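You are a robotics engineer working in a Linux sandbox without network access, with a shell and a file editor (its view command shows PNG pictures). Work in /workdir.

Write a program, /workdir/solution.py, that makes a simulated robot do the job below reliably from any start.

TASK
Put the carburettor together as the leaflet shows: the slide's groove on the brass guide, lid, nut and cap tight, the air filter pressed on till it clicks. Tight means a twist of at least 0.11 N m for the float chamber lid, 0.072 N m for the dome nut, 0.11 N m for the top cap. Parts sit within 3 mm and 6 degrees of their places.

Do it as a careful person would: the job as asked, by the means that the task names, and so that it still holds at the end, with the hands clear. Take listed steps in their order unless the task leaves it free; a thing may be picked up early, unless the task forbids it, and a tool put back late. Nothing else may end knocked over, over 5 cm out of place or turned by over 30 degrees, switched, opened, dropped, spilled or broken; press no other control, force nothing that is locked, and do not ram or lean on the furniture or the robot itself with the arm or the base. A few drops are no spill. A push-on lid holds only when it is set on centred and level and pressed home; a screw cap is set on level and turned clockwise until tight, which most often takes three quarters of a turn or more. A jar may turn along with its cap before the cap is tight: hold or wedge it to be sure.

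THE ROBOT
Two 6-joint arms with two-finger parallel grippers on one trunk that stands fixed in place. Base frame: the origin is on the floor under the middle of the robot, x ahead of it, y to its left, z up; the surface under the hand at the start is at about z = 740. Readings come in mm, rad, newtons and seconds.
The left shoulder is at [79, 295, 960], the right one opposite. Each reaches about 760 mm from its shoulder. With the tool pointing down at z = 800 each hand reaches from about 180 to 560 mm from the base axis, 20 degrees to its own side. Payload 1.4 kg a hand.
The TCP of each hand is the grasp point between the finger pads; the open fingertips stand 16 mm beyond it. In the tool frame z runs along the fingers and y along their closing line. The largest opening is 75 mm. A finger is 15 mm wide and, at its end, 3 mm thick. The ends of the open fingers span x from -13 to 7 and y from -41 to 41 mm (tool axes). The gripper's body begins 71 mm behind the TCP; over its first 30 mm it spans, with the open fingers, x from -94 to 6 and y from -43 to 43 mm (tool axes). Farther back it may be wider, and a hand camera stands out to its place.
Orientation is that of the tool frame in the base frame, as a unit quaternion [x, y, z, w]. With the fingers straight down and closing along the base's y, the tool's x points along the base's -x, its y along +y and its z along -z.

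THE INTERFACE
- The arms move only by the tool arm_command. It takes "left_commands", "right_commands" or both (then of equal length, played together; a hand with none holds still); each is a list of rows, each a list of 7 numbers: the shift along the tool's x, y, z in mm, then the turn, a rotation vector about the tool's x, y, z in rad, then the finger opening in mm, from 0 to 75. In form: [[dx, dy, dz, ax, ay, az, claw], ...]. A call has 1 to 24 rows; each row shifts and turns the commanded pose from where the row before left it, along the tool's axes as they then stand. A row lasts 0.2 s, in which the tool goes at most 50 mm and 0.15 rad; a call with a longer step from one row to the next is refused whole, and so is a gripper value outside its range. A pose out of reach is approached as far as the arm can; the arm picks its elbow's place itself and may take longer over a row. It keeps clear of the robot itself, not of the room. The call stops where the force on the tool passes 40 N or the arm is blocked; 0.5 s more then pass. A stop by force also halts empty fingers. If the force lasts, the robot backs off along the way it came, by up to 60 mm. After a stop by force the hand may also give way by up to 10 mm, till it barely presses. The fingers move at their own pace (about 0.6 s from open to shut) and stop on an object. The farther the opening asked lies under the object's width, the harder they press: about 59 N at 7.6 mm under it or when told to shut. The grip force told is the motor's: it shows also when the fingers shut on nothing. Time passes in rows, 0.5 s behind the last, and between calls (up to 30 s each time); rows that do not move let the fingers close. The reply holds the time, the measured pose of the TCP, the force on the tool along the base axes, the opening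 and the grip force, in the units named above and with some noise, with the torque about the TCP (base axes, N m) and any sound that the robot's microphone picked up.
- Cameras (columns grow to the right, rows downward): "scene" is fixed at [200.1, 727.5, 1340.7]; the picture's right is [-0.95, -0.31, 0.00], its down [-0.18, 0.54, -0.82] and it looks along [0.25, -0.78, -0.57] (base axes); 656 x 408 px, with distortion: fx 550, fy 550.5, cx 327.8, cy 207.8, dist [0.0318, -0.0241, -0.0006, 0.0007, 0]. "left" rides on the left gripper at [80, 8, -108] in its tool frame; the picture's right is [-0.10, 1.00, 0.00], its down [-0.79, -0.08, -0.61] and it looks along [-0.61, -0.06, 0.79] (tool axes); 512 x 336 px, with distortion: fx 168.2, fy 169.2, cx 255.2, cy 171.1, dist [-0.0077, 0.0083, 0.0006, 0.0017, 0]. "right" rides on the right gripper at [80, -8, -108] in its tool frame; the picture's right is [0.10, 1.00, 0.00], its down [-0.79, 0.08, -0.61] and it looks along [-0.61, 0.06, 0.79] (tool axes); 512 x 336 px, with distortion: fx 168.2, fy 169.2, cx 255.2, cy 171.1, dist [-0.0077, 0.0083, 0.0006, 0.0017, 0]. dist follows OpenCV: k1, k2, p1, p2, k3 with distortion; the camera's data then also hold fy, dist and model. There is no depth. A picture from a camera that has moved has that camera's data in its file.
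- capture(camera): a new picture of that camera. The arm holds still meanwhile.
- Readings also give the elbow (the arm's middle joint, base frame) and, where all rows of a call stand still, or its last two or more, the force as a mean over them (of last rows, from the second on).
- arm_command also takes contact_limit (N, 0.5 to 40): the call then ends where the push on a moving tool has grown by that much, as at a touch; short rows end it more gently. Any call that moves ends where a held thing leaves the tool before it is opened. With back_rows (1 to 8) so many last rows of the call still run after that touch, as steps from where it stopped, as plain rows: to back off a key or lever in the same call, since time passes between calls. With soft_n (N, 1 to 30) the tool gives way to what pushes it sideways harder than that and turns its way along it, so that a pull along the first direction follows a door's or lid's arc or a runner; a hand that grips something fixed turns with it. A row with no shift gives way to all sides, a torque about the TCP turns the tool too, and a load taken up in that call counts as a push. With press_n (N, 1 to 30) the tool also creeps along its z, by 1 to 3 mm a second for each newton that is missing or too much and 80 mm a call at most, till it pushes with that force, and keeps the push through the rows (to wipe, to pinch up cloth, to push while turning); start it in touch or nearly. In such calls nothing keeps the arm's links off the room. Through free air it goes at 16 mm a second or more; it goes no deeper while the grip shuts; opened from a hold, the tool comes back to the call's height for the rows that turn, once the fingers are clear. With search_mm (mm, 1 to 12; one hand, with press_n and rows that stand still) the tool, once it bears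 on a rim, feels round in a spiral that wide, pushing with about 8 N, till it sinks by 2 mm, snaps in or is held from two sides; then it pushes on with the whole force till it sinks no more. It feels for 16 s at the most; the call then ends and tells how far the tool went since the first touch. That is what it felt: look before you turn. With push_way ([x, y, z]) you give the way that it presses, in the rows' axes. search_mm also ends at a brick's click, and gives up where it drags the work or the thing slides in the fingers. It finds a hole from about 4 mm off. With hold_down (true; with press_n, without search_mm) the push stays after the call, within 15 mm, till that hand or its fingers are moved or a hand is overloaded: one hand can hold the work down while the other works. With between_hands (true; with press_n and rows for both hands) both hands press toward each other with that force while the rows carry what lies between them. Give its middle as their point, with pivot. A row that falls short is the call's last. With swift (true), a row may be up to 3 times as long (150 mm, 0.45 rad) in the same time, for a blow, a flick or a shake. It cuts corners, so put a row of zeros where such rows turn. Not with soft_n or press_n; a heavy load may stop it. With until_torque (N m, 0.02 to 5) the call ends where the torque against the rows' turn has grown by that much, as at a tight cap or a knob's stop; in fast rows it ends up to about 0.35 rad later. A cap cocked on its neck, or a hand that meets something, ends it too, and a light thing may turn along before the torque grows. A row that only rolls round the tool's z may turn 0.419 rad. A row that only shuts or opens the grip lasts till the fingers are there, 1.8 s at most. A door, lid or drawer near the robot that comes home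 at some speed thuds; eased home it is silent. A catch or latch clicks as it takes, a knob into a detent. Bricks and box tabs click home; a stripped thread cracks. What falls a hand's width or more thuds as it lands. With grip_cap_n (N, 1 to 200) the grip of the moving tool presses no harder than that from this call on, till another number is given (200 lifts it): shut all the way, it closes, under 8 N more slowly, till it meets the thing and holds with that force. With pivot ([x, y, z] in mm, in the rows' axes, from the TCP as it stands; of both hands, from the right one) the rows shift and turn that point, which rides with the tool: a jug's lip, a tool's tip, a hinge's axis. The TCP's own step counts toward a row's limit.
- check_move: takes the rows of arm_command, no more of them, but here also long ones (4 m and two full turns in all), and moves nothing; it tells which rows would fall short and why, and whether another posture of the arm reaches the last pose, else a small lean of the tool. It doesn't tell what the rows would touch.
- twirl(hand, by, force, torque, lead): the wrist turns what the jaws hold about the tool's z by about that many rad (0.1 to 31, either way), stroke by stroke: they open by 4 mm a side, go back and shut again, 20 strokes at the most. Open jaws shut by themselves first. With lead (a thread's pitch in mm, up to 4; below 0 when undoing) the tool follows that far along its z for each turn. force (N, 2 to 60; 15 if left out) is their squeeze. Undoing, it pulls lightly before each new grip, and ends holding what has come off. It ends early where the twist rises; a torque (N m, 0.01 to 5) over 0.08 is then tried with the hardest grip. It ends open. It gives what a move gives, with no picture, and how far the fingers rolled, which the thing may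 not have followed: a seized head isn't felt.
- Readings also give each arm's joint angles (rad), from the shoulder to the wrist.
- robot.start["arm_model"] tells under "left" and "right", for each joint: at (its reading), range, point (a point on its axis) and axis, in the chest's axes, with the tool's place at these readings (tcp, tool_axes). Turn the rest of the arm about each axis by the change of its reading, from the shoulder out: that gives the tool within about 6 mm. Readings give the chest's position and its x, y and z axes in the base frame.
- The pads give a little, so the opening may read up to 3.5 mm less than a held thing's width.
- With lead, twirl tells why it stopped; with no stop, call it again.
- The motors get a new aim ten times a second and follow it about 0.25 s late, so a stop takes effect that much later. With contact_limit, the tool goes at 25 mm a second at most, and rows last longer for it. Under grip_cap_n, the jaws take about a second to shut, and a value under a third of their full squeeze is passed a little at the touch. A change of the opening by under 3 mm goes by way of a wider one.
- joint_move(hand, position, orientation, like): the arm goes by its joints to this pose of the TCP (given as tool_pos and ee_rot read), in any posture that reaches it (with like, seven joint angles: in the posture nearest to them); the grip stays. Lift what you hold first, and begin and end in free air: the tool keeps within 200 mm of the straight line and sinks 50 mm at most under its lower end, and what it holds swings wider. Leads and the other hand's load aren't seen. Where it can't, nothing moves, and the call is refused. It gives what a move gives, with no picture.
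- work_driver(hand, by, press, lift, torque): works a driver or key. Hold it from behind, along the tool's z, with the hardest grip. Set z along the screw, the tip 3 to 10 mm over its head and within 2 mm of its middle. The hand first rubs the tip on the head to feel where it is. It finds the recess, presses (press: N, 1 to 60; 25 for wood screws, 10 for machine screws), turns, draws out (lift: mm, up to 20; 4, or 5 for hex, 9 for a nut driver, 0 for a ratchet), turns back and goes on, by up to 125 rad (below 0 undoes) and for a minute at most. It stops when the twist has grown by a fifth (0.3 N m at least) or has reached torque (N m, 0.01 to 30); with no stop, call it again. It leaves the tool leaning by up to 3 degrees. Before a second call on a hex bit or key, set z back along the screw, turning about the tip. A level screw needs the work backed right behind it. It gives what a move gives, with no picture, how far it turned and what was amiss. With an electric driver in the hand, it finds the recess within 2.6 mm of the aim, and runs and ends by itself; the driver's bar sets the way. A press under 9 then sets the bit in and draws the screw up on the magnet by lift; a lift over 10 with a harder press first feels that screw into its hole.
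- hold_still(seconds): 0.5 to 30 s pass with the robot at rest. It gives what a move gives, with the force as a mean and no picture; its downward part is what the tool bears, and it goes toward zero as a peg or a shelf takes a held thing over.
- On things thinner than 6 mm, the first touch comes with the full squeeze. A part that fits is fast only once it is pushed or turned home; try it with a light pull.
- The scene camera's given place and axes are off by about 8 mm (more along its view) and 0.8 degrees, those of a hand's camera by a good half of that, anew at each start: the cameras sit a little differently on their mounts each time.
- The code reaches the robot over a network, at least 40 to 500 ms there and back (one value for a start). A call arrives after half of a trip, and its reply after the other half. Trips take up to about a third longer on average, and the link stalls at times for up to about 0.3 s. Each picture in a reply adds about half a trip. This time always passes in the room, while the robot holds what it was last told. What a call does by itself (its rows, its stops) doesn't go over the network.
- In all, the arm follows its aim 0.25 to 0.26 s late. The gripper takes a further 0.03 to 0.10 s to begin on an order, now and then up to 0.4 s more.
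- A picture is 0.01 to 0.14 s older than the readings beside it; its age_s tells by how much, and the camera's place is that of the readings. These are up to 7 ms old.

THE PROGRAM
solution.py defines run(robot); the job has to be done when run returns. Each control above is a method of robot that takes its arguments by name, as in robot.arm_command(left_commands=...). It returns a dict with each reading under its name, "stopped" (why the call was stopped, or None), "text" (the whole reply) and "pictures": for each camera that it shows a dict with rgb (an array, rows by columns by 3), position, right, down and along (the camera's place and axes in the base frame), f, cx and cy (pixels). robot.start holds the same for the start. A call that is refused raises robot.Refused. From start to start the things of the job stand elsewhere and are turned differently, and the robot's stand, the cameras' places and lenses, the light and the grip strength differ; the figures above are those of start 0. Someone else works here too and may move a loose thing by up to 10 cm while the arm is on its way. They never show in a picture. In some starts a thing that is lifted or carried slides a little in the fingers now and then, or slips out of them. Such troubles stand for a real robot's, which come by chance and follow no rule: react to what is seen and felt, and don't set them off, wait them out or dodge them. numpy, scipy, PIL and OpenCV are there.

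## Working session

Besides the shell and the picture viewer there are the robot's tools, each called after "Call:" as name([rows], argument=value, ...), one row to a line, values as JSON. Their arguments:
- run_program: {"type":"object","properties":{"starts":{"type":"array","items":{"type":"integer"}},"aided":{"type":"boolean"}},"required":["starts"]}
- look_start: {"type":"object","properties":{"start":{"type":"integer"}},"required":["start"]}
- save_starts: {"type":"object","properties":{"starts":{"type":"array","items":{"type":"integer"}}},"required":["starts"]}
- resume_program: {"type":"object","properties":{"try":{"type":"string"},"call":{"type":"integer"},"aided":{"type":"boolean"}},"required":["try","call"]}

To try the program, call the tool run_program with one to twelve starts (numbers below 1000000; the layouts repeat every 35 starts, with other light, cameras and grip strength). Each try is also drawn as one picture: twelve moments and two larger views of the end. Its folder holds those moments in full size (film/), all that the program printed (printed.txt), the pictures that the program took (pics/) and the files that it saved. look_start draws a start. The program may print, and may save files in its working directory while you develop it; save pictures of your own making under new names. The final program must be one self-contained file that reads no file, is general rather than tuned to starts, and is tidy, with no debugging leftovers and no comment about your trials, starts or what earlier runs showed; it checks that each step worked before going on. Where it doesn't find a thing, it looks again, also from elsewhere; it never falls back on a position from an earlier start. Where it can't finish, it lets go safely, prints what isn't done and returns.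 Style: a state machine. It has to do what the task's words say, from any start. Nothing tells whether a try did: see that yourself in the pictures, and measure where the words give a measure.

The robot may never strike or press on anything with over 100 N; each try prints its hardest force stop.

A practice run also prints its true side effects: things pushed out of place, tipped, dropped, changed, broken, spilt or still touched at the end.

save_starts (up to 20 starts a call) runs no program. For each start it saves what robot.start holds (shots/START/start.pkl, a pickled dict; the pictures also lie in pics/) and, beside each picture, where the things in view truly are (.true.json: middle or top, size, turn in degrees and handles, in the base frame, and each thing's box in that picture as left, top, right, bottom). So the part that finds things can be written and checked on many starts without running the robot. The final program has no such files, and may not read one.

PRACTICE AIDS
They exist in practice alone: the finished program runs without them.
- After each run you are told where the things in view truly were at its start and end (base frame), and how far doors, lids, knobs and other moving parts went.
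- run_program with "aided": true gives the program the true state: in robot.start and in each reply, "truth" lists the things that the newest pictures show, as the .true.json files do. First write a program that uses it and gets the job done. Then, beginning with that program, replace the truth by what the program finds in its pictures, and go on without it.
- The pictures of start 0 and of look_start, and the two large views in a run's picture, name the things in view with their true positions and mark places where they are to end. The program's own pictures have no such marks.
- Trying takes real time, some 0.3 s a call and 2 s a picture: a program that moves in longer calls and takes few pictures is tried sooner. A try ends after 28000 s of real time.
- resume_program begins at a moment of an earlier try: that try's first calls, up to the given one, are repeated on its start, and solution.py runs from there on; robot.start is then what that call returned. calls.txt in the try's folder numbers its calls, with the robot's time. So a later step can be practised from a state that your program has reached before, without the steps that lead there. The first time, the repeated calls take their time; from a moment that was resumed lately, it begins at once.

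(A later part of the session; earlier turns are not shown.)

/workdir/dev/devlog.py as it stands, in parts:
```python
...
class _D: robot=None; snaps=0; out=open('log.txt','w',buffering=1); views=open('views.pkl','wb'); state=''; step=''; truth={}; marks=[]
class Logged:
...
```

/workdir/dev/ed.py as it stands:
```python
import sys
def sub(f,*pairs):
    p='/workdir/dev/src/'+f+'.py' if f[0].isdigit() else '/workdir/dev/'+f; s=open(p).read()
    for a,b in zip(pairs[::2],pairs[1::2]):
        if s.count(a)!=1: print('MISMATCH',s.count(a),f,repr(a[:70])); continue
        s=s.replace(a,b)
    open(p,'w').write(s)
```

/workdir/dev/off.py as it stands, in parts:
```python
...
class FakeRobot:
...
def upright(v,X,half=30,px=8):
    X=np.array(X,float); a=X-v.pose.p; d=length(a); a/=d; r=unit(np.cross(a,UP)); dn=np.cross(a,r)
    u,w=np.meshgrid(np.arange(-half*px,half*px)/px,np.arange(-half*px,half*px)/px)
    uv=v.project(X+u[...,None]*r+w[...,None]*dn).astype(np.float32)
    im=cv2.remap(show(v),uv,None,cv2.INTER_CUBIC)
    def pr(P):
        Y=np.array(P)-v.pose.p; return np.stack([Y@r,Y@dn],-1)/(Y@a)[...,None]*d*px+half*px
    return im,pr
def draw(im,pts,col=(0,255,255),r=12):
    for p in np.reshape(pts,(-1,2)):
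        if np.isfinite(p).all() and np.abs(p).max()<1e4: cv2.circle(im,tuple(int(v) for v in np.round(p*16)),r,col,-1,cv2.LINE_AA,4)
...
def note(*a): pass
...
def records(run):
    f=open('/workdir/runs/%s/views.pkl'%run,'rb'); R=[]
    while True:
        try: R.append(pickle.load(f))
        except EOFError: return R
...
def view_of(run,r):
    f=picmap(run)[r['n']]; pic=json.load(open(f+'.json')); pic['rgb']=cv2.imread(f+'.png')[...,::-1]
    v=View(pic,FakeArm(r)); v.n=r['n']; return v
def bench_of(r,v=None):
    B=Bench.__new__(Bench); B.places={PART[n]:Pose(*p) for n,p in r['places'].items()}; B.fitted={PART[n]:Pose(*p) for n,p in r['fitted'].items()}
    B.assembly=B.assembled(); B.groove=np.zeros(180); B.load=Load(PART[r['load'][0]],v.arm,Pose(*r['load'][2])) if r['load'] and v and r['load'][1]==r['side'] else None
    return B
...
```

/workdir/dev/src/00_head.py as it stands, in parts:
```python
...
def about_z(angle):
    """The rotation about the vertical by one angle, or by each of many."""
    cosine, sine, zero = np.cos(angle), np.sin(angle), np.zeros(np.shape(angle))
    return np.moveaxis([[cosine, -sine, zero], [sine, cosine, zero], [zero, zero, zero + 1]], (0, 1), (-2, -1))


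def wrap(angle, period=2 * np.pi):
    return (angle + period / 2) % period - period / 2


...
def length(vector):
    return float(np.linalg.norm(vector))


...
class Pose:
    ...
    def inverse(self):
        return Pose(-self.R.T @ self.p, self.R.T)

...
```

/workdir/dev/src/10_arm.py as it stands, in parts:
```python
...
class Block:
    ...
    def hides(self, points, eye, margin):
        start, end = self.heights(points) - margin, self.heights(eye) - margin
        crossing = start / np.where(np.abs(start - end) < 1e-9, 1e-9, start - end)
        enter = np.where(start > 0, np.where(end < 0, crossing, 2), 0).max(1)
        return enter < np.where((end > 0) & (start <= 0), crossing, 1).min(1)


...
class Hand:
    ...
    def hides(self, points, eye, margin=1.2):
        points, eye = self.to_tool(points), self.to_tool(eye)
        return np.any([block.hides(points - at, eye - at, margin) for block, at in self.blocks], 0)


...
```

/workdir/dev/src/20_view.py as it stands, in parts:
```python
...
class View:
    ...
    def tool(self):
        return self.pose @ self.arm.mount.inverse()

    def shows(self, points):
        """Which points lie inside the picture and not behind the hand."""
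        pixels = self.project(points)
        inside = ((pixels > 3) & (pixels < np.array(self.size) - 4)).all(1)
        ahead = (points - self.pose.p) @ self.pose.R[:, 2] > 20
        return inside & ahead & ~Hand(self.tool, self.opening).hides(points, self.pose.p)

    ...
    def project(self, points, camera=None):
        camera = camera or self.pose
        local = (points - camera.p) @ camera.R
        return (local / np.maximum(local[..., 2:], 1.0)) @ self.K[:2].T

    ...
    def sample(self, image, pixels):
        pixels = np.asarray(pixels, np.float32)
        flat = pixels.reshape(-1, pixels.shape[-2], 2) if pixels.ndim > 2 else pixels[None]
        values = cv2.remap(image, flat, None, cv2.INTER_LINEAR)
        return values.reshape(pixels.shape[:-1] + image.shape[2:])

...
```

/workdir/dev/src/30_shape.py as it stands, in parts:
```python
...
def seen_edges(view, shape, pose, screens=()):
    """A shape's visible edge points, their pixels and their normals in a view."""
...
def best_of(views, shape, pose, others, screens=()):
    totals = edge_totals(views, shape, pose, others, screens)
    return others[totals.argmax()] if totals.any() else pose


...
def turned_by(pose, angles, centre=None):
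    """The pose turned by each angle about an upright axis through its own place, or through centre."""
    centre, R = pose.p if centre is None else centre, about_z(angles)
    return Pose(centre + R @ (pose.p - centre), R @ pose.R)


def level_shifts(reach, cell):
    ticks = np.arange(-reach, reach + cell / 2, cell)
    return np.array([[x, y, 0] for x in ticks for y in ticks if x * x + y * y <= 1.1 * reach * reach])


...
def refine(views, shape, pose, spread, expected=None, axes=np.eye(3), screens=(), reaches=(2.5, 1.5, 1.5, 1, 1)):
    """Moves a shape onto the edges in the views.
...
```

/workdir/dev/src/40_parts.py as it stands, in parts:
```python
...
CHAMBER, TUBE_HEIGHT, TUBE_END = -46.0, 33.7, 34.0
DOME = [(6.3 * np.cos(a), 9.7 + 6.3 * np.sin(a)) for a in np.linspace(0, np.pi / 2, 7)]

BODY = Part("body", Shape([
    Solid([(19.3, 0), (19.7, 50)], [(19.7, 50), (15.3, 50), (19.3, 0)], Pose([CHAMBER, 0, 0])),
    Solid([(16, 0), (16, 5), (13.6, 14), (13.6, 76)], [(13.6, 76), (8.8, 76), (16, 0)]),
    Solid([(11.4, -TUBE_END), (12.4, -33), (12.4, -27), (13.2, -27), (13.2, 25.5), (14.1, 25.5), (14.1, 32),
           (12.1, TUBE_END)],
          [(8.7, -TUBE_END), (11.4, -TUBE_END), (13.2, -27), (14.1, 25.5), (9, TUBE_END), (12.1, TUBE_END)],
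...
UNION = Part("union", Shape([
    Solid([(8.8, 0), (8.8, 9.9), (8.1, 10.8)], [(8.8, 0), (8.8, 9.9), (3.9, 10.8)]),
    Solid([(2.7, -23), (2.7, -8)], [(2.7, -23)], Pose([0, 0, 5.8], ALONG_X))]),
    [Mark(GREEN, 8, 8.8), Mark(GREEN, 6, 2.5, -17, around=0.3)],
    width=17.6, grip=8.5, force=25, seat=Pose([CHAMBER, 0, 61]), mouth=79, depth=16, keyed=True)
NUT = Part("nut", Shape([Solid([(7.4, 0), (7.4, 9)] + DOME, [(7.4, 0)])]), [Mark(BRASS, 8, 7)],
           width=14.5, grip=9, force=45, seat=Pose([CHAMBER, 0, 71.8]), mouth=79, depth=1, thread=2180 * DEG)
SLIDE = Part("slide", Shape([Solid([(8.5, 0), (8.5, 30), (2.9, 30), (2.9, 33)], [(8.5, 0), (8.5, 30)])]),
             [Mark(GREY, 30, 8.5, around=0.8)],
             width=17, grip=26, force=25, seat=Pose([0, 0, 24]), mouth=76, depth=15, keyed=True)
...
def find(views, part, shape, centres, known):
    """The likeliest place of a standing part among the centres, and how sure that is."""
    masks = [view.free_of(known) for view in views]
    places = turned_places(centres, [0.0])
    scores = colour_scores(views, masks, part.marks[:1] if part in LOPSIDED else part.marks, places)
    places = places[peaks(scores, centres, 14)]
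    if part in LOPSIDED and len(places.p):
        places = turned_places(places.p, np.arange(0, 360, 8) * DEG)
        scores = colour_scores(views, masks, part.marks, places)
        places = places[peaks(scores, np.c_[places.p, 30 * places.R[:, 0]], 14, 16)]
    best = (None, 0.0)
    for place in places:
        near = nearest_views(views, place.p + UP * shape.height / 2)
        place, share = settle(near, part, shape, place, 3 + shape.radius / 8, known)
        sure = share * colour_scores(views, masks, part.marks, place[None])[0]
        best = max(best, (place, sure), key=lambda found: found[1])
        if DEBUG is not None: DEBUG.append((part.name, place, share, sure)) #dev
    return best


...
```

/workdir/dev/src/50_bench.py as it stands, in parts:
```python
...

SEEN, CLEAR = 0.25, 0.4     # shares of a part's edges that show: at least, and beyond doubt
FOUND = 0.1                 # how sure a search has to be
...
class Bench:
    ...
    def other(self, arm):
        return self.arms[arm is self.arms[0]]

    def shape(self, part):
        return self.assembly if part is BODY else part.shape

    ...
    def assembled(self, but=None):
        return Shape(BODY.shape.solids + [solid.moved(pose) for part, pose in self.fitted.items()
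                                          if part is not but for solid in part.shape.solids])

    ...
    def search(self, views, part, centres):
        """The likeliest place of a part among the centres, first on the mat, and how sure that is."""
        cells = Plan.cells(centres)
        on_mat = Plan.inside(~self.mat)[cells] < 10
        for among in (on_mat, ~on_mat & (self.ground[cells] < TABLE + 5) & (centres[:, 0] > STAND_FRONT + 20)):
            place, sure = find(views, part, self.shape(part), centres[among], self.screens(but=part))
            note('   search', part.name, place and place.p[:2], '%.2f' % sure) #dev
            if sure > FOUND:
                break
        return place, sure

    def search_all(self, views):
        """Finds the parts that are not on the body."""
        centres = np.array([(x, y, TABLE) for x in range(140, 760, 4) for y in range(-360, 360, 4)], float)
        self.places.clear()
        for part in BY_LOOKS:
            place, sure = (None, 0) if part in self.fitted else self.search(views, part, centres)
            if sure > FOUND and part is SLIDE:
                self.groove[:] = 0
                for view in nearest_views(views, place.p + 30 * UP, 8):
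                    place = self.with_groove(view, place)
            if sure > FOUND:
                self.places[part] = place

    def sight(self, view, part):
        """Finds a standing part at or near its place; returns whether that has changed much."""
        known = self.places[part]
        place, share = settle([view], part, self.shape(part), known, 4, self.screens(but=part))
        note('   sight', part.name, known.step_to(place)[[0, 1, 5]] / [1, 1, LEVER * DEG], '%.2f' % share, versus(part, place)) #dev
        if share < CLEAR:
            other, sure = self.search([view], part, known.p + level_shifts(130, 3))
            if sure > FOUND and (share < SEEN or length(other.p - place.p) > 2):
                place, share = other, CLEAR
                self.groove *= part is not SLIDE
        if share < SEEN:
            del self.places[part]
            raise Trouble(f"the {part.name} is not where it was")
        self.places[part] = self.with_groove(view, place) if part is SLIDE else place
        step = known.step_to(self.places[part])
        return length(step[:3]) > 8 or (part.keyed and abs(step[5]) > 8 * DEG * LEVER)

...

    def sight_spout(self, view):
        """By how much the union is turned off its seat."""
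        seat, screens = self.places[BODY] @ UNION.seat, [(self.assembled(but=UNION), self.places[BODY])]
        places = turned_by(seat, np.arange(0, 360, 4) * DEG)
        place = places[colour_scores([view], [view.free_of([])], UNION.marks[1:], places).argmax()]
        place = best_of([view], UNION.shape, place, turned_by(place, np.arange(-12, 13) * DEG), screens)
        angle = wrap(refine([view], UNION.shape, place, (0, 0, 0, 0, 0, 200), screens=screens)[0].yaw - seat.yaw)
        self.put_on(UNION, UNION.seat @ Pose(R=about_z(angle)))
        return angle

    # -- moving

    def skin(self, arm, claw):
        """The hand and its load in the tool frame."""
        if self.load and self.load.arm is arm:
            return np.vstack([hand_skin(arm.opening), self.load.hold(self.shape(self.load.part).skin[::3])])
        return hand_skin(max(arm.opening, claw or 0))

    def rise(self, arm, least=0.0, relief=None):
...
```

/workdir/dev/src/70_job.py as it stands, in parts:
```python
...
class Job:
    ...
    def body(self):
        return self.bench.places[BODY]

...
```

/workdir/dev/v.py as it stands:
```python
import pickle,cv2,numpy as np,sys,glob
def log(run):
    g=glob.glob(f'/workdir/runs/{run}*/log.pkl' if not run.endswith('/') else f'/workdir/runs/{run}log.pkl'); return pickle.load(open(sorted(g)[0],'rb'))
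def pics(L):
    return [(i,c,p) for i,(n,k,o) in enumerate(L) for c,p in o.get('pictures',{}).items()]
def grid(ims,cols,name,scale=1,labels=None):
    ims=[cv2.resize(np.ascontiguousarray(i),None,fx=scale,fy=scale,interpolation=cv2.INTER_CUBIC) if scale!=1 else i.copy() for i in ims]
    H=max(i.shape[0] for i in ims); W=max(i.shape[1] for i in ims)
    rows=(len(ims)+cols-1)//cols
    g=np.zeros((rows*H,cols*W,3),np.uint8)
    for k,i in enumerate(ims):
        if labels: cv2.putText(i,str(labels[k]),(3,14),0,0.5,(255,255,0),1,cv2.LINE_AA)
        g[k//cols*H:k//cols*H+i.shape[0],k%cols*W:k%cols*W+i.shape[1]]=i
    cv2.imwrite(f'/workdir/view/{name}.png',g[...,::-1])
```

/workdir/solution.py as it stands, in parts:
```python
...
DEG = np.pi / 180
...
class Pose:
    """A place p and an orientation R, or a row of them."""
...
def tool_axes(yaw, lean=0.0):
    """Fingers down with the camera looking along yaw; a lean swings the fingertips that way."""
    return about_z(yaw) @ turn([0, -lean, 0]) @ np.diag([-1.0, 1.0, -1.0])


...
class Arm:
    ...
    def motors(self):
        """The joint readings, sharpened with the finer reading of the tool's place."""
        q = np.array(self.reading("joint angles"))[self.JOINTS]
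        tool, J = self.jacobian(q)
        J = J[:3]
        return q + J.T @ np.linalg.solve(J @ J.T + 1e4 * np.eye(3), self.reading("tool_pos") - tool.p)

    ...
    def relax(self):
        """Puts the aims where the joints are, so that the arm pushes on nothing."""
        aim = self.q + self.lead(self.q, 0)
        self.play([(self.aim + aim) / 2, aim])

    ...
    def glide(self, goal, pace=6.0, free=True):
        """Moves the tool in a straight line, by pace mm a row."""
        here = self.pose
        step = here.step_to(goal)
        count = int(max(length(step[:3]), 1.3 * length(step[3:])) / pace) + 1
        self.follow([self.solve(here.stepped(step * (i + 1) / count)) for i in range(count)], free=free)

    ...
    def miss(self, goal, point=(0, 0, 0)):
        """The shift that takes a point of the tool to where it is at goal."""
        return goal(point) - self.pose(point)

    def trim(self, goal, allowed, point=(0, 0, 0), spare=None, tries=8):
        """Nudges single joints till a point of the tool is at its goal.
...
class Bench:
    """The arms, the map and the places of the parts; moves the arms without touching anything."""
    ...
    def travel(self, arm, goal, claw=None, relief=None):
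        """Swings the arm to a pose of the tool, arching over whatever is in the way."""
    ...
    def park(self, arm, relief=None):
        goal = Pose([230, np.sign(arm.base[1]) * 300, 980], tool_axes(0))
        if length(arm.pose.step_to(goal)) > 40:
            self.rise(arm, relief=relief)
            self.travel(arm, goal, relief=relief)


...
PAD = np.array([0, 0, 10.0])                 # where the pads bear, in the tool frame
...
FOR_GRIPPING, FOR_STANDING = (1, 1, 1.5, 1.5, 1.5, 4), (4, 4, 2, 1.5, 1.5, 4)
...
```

View /workdir/view/a.png

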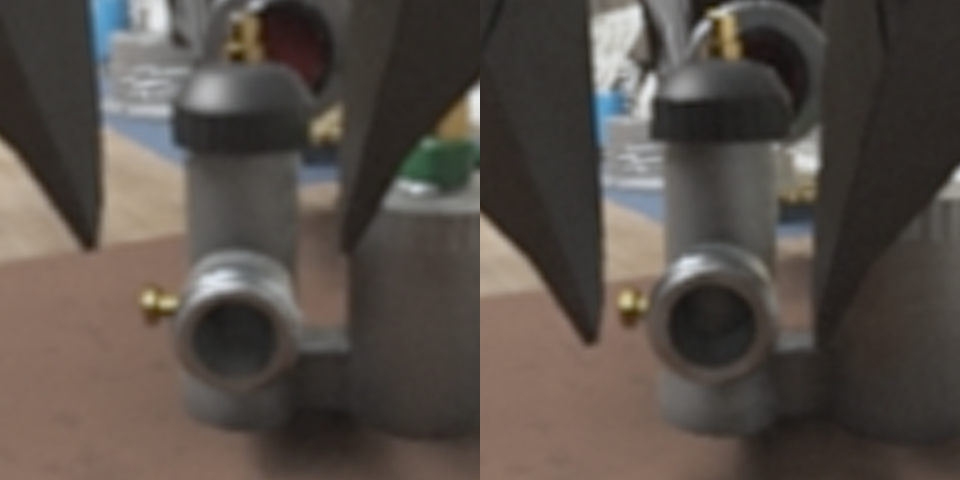

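```bash
cd /workdir/dev; cat > e21.py <<'E'

def run(robot):
    _D.robot=robot=Logged(robot); B=Bench(robot); a=B.arms[0]; B.park(B.arms[1])
    def show(t): print(t,'q',a.motors.round(2),'aim-q',((a.aim-a.motors)*1000).round(),'b',(a.bias*1000).round(),'f',(a.friction*1000).round(),'miss',a.miss(g).round(1))
    np.set_printoptions(precision=2)
    for x in (520,560,590):
        for z in (860,820,832,857):
            g=Pose([x,8,z],tool_axes(-0.5,35*DEG))
            if z==860: B.travel(a,g)
            else: a.glide(g)
            show((x,z))
            if z==820: a.trim(g,FOR_GRIPPING,PAD,tries=4); show('trim'); a.relax(); show('relax')
E
cat src/*.py devlog.py e21.py > ../solution.py
```

```text
(no output)
```

Call:
run_program(starts=[5], aided=true)

```text
start 5: the program ran to its end; ended at 65 s after 30 calls; force stops 0; side effects: none; picture: runs/035_start5/film.png
truly, at the start (base frame, mm): carburettor body middle [430.0, -66.0, 778.0], turned -79.0 degrees; brass float middle [570.0, -165.0, 758.0], turned 139.0 degrees; fuel union middle [381.0, 95.0, 745.0], turned 123.0 degrees; throttle slide middle [589.0, 4.0, 757.0], turned -14.0 degrees; slide spring middle [503.0, -126.0, 755.0], turned -58.0 degrees; float chamber lid middle [363.0, 32.0, 757.0], turned -16.0 degrees; dome nut middle [454.0, -178.0, 748.0], turned 131.0 degrees; top cap middle [320.0, -160.0, 754.0], turned 44.0 degrees; air filter middle [520.0, -4.0, 754.0], turned 70.0 degrees; sprocket middle [525.0, 240.0, 761.0], turned -70.0 degrees
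truly, at the end (base frame, mm): carburettor body middle [430.0, -66.0, 778.0], turned -79.0 degrees; brass float middle [570.0, -165.0, 758.0], turned 139.0 degrees; fuel union middle [381.0, 95.0, 745.0], turned 123.0 degrees; throttle slide middle [589.0, 4.0, 757.0], turned -14.0 degrees; slide spring middle [503.0, -126.0, 755.0], turned -58.0 degrees; float chamber lid middle [363.0, 32.0, 757.0], turned -16.0 degrees; dome nut middle [454.0, -178.0, 748.0], turned 131.0 degrees; top cap middle [320.0, -160.0, 754.0], turned 44.0 degrees; air filter middle [520.0, -4.0, 754.0], turned 70.0 degrees; carburettor leaflet middle [742.0, -88.0, 873.0], turned -90.0 degrees; sprocket middle [525.0, 240.0, 761.0], turned -70.0 degrees; wheel hub middle [525.0, 405.0, 768.0], turned -90.0 degrees; wheel hub leaflet middle [774.0, 405.0, 873.0], turned -90.0 degrees
q [ -7.  23.  11. -19. -16. -12.] b [-0. -1.  1. -2. -0. -0.] f [12. 27. 18. 25. 21. 13.] miss [ 1.1 -0.9  2.9]
relax q [0.57 0.82 1.41 0.31 1.61 0.06] aim-q [ 0. -2.  0.  0.  1. -0.] b [-0. -1.  1. -2. -0. -0.] f [12. 27. 18. 25. 21. 13.] miss [ 0.6 -1.1  3.3]
(520, 832) q [0.57 0.81 1.38 0.36 1.61 0.06] aim-q [  0. -47. -14.  19.   1.  -0.] b [-0. -6.  2. -3. -0. -0.] f [12. 33. 18. 24. 21. 13.] miss [ 1.6 -1.8  9.8]
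(520, 857) q [0.57 0.77 1.35 0.43 1.61 0.06] aim-q [  1. -44. -21.  24.   1.   0.] b [-0. -8. -0. -2. -0. -0.] f [12. 35. 18. 26. 21. 13.] miss [ 0.6 -1.6  5.2]
(560, 860) q [0.53 0.9  1.07 0.56 1.59 0.03] aim-q [ -9.  32. -26.  27. -17. -17.] b [-1. -6. -4. -0. -0. -1.] f [12. 38. 20. 27. 20. 15.] miss [ 0.5  0.4 -1.9]
(560, 820) q [0.53 0.95 1.14 0.43 1.59 0.02] aim-q [ -8.  34.  12. -21. -17. -13.] b [-1. -5. -6.  1. -0. -0.] f [12. 39. 19. 25. 20. 14.] miss [-0.6  0.4 -1.7]
trim q [0.53 0.95 1.15 0.44 1.58 0.02] aim-q [ -7.  29.  10.  18. -13. -13.] b [-1. -8. -6.  3. -0. -0.] f [12. 37. 19. 27. 20. 13.] miss [ 1.  -1.  -1.5]
relax q [0.53 0.95 1.15 0.44 1.58 0.02] aim-q [ 0. -9. -6.  3.  1. -2.] b [-1. -8. -6.  3. -0. -0.] f [12. 37. 19. 27. 20. 13.] miss [ 0.8 -1.5 -0.8]
(560, 832) q [0.53 0.93 1.12 0.47 1.59 0.03] aim-q [ 11. -39. -26.  27.  17.  11.] b [-1. -7. -6.  2. -0. -0.] f [12. 36. 19. 26. 20. 13.] miss [-0.9 -1.4 -1.8]
(560, 857) q [0.53 0.91 1.07 0.55 1.59 0.03] aim-q [ 10. -39. -29.  30.  18.  11.] b [-1. -6. -8.  3. -0. -0.] f [12. 35. 20. 27. 20. 13.] miss [-0.4 -1.2  0.2]
(590, 860) q [0.5  1.06 0.76 0.7  1.57 0.01] aim-q [-11.  34. -28.  26. -19. -17.] b [-1. -4. -8.  2. -0. -1.] f [12. 38. 20. 26. 21. 15.] miss [ 0.6  1.1 -3.6]
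(590, 820) q [ 0.5   1.09  0.88  0.56  1.56 -0.  ] aim-q [ -9.  36.   9. -19. -12. -12.] b [-1. -3. -9.  3. -0. -0.] f [12. 40. 19. 25. 21. 14.] miss [ 0.1  1.3 -1.9]
trim q [0.5  1.09 0.88 0.55 1.57 0.02] aim-q [ -7.  26.   6. -16. -17. -14.] b [-1. -7. -9.  3. -1. -0.] f [12. 35. 19. 25. 22. 14.] miss [-0.   0.4  0.1]
relax q [0.5  1.09 0.88 0.56 1.57 0.02] aim-q [ 0. -8. -8.  4.  2. -2.] b [-1. -7. -9.  3. -1. -0.] f [12. 35. 19. 25. 22. 14.] miss [-0.5  0.3  0.3]
(590, 832) q [0.51 1.09 0.83 0.61 1.58 0.01] aim-q [ 10. -47. -12.  17.  18. -18.] b [-1. -9. -2.  0. -1. -1.] f [12. 38. 17. 23. 22. 15.] miss [-1.5 -0.6 -0.4]
(590, 857) q [ 0.51  1.08  0.76  0.69  1.58 -0.  ] aim-q [  8. -53.  -9.  20.  13. -12.] b [ -1. -11.   3.  -0.  -1.  -0.] f [12. 41. 16. 23. 22. 14.] miss [-1.5 -0.8  1.6]
```

```bash
cd /workdir/dev; python - <<'E'
from off import *
ims=[]
for run,ns in (('034_start27',(459,476,490,500)),('034_start0',(446,454,456,458))):
    R={r['n']:r for r in records(run)}
    for n in ns:
        r=R[n]; v=view_of(run,r); B=bench_of(r,v); body=B.places[BODY]; im,pr=upright(v,body([CHAMBER,0,76]),25,7)
        pose=body@B.fitted[NUT]; draw(im,pr(pose(seen_edges(v,NUT.shape,pose)[0])),r=8)
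        draw(im,pr(v.tool([(x,s*(v.opening/2+y),16) for x in (7,-4) for y in (0,3) for s in (1,-1)])),(255,0,0),24)
        cv2.putText(im,'%d tip %.1f'%(n,v.tool([0,0,16])[2]-740),(3,14),0,.5,(255,255,0)); ims.append(im)
grid(ims,4,'a')
E
grep -h " load " ../runs/034_*/log.txt | grep -v filter | awk '{gsub(/[\[\]]/," "); a=($5<0?-$5:$5); b=($6<0?-$6:$6); if(a>m[$4])m[$4]=a; if(b>l[$4])l[$4]=b; n[$4]++} END{for(k in m) printf "%s n%d across %.1f lat %.1f; ",k,n[k],m[k],l[k]}'
```

```text
union n14 across 3.3 lat 0.4; cap n7 across 0.2 lat 0.8; nut n10 across 0.7 lat 0.3; body n12 across 0.5 lat 1.0; lid n14 across 0.2 lat 1.0; spring n6 across 1.4 lat 0.3; slide n7 across 0.7 lat 0.2; float n16 across 0.4 lat 0.6; 
```

View /workdir/view/a.png

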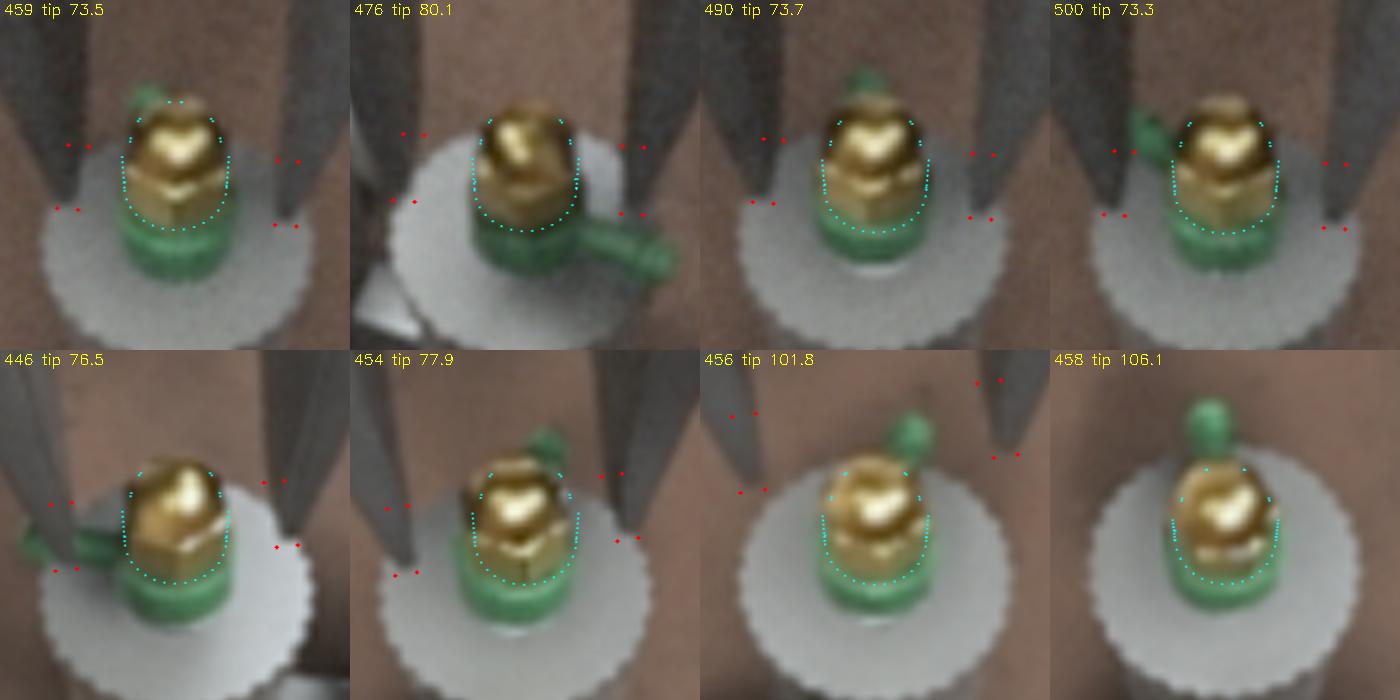

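```bash
cd /workdir/dev; python - <<'E'
from ed import sub
sub('40_parts',"DOME = [(6.3 * np.cos(a), 9.7 + 6.3 * np.sin(a)) for a in np.linspace(0, np.pi / 2, 7)]","DOME = [(7 * np.cos(angle), 9.3 + 7 * np.sin(angle)) for angle in np.linspace(0, np.pi / 2, 7)]",
"width=14.5, grip=9,","width=14.5, grip=10.5,")
s=open('src/50_bench.py').read()
a=s.index('    def sight_spout('); b=s.index('    # -- moving')
s=s[:a]+'''    def sight_spout(self, view):
        """By how much the union is turned off its seat, or None if its spout does not show."""
        body = self.places[BODY]
        seat, others = body @ UNION.seat, self.assembled(but=UNION)
        angles, green = np.arange(-180, 180) * DEG, np.tanh(np.maximum(-view.red - 0.12, 0) / 0.15)
        points = turned_by(seat, angles)([(x, y, 6.5) for x in (-13, -16, -19, -22) for y in (-2, 0, 2)]).reshape(-1, 3)
        seen = view.shows(points) & ~others.hides(body.inverse()(points), body.inverse()(view.pose.p))
        scores = (view.sample(green, view.project(points)) * seen).reshape(len(angles), -1).sum(1)
        place, screens = seat @ Pose(R=about_z(angles[scores.argmax()])), [(others, body)]
        place = best_of([view], UNION.shape, place, turned_by(place, np.arange(-8, 9) * DEG), screens)
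        angle = wrap(refine([view], UNION.shape, place, (0, 0, 0, 0, 0, 200), screens=screens)[0].yaw - seat.yaw)
        return angle, scores.max(), angles[scores.argmax()]

'''+s[b:]
open('src/50_bench.py','w').write(s)
E
cat > t28.py <<'E'
from off import *
D=[]
for run in ['034_start%d'%s for s in (0,5,27,2,3)]:
    for r in records(run):
        T=r['truth']
        if 'nut' in r['fitted'] and r['state'] in('CHECK','STRAIGHTEN','REACH') and 'union' in T and 'body' in T and 'body' in r['places']:
            v=view_of(run,r); B=bench_of(r,v); B.sight(v,BODY); a,sc,c=B.sight_spout(v); t=T['union']['yaw']-T['body']['yaw']
            D.append((int(run[9:]),r['n'],wrap(a-t*DEG)/DEG,wrap(c-t*DEG)/DEG,sc,v.tool.p[2]-756,wrap(v.tool.yaw-B.places[BODY].yaw)/DEG))
D=np.array(D); print(len(D))
for lo,hi in ((0,1),(1,2),(2,3),(3,5),(5,8),(8,13)):
    k=(D[:,4]>=lo)&(D[:,4]<hi)
    if k.any(): print(lo,hi,k.sum(),'edge',np.percentile(abs(D[k,2]),[50,90,100]),'colour',np.percentile(abs(D[k,3]),[50,90,100]))
print(D[abs(D[:,2])>3].round(1))
E
sed -i "s/B.assembly=B.assembled(); B.groove=np.zeros(180);/B.assembly=B.assembled(); B.groove=np.zeros(180); B.mat=np.ones(Plan.SHAPE,bool); B.ground=np.full(Plan.SHAPE,TABLE,np.float32);/" off.py
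python - <<'E'
from ed import sub
sub('40_parts','''    """The likeliest place of a standing part among the centres, and how sure that is."""''','''    """The likeliest place of a standing part among the centres, the share of its edges that fit, and how sure it is."""''',
"    best = (None, 0.0)\n","    best = (None, 0.0, 0.0)\n","best = max(best, (place, sure), key=lambda found: found[1])","best = max(best, (place, share, sure), key=lambda found: found[2])")
sub('50_bench','''        """The likeliest place of a part among the centres, first on the mat, and how sure that is."""''','''        """The place of a part among the centres, first on the mat, and the share of its edges that fit there."""''',
'''            place, sure = find(views, part, self.shape(part), centres[among], self.screens(but=part))
            note('   search', part.name, place and place.p[:2], '%.2f' % sure) #dev
            if sure > FOUND:
                break
        return place, sure
''','''            place, share, sure = find(views, part, self.shape(part), centres[among], self.screens(but=part))
            note('   search', part.name, place and place.p[:2], '%.2f %.2f' % (share, sure)) #dev
            if sure > FOUND and share > SEEN:
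                return place, share
        return None, 0.0
''',
'''            place, sure = (None, 0) if part in self.fitted else self.search(views, part, centres)
            if sure > FOUND and part is SLIDE:''','''            place = None if part in self.fitted else self.search(views, part, centres)[0]
            if place and part is SLIDE:''',
"            if sure > FOUND:\n                self.places[part] = place","            if place:\n                self.places[part] = place",
'''            other, sure = self.search([view], part, known.p + level_shifts(130, 3))
            if sure > FOUND and (share < SEEN or length(other.p - place.p) > 2):
                place, share = other, CLEAR
''','''            other, other_share = self.search([view], part, known.p + level_shifts(130, 3))
            if other_share > share + 0.1:
                place, share = other, other_share
''',
"SEEN, CLEAR = 0.25, 0.4 ","SEEN, CLEAR = 0.22, 0.35")
E
python t28.py; grep -h " search " ../runs/034_*/log.txt | awk '$1<40{print $4,$NF}' | sort | awk '{a[$1]=a[$1]" "$2} END{for(k in a) print k,a[k]}'
```

```text
68
0 1 4 edge [170.72 174.41 174.75] colour [170.5 175.2 177. ]
1 2 1 edge [0.29 0.29 0.29] colour [0. 0. 0.]
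2 3 2 edge [0.43 0.61 0.65] colour [2. 2. 2.]
3 5 5 edge [0.58 0.85 0.89] colour [ 0.  7. 11.]
5 8 26 edge [ 0.78  1.93 20.76] colour [ 1.  2. 20.]
8 13 30 edge [0.73 1.23 1.49] colour [1. 2. 3.]
[[   0.   489.   167.8  171.     0.4   89.7   17.1]
 [   0.   554.   160.5  177.     0.1   99.    29.4]
 [   0.   763.  -173.6 -170.     0.   102.7   49.1]
 [   5.   518.    20.8   20.     7.8  104.9    1.5]
 [   5.   574.    14.7   13.     7.2  111.6   -0.7]
 [   3.   629.   174.7  170.     0.1   95.6   30.1]]
union  0.37 0.37 0.41 0.43 0.51 0.53
cap  0.30 0.41 0.45 0.46 0.47 0.47
nut  0.15 0.21 0.23 0.24 0.27 0.27
lid  0.25 0.29 0.30 0.33 0.39 0.43
body  0.34 0.37 0.38 0.40 0.41 0.44
spring  0.29 0.30 0.31 0.34 0.38 0.40
filter  0.46 0.55 0.57 0.62 0.63 0.69
slide  0.32 0.32 0.37 0.42 0.43 0.44
float  0.27 0.31 0.35 0.37 0.43 0.46 0.50
```

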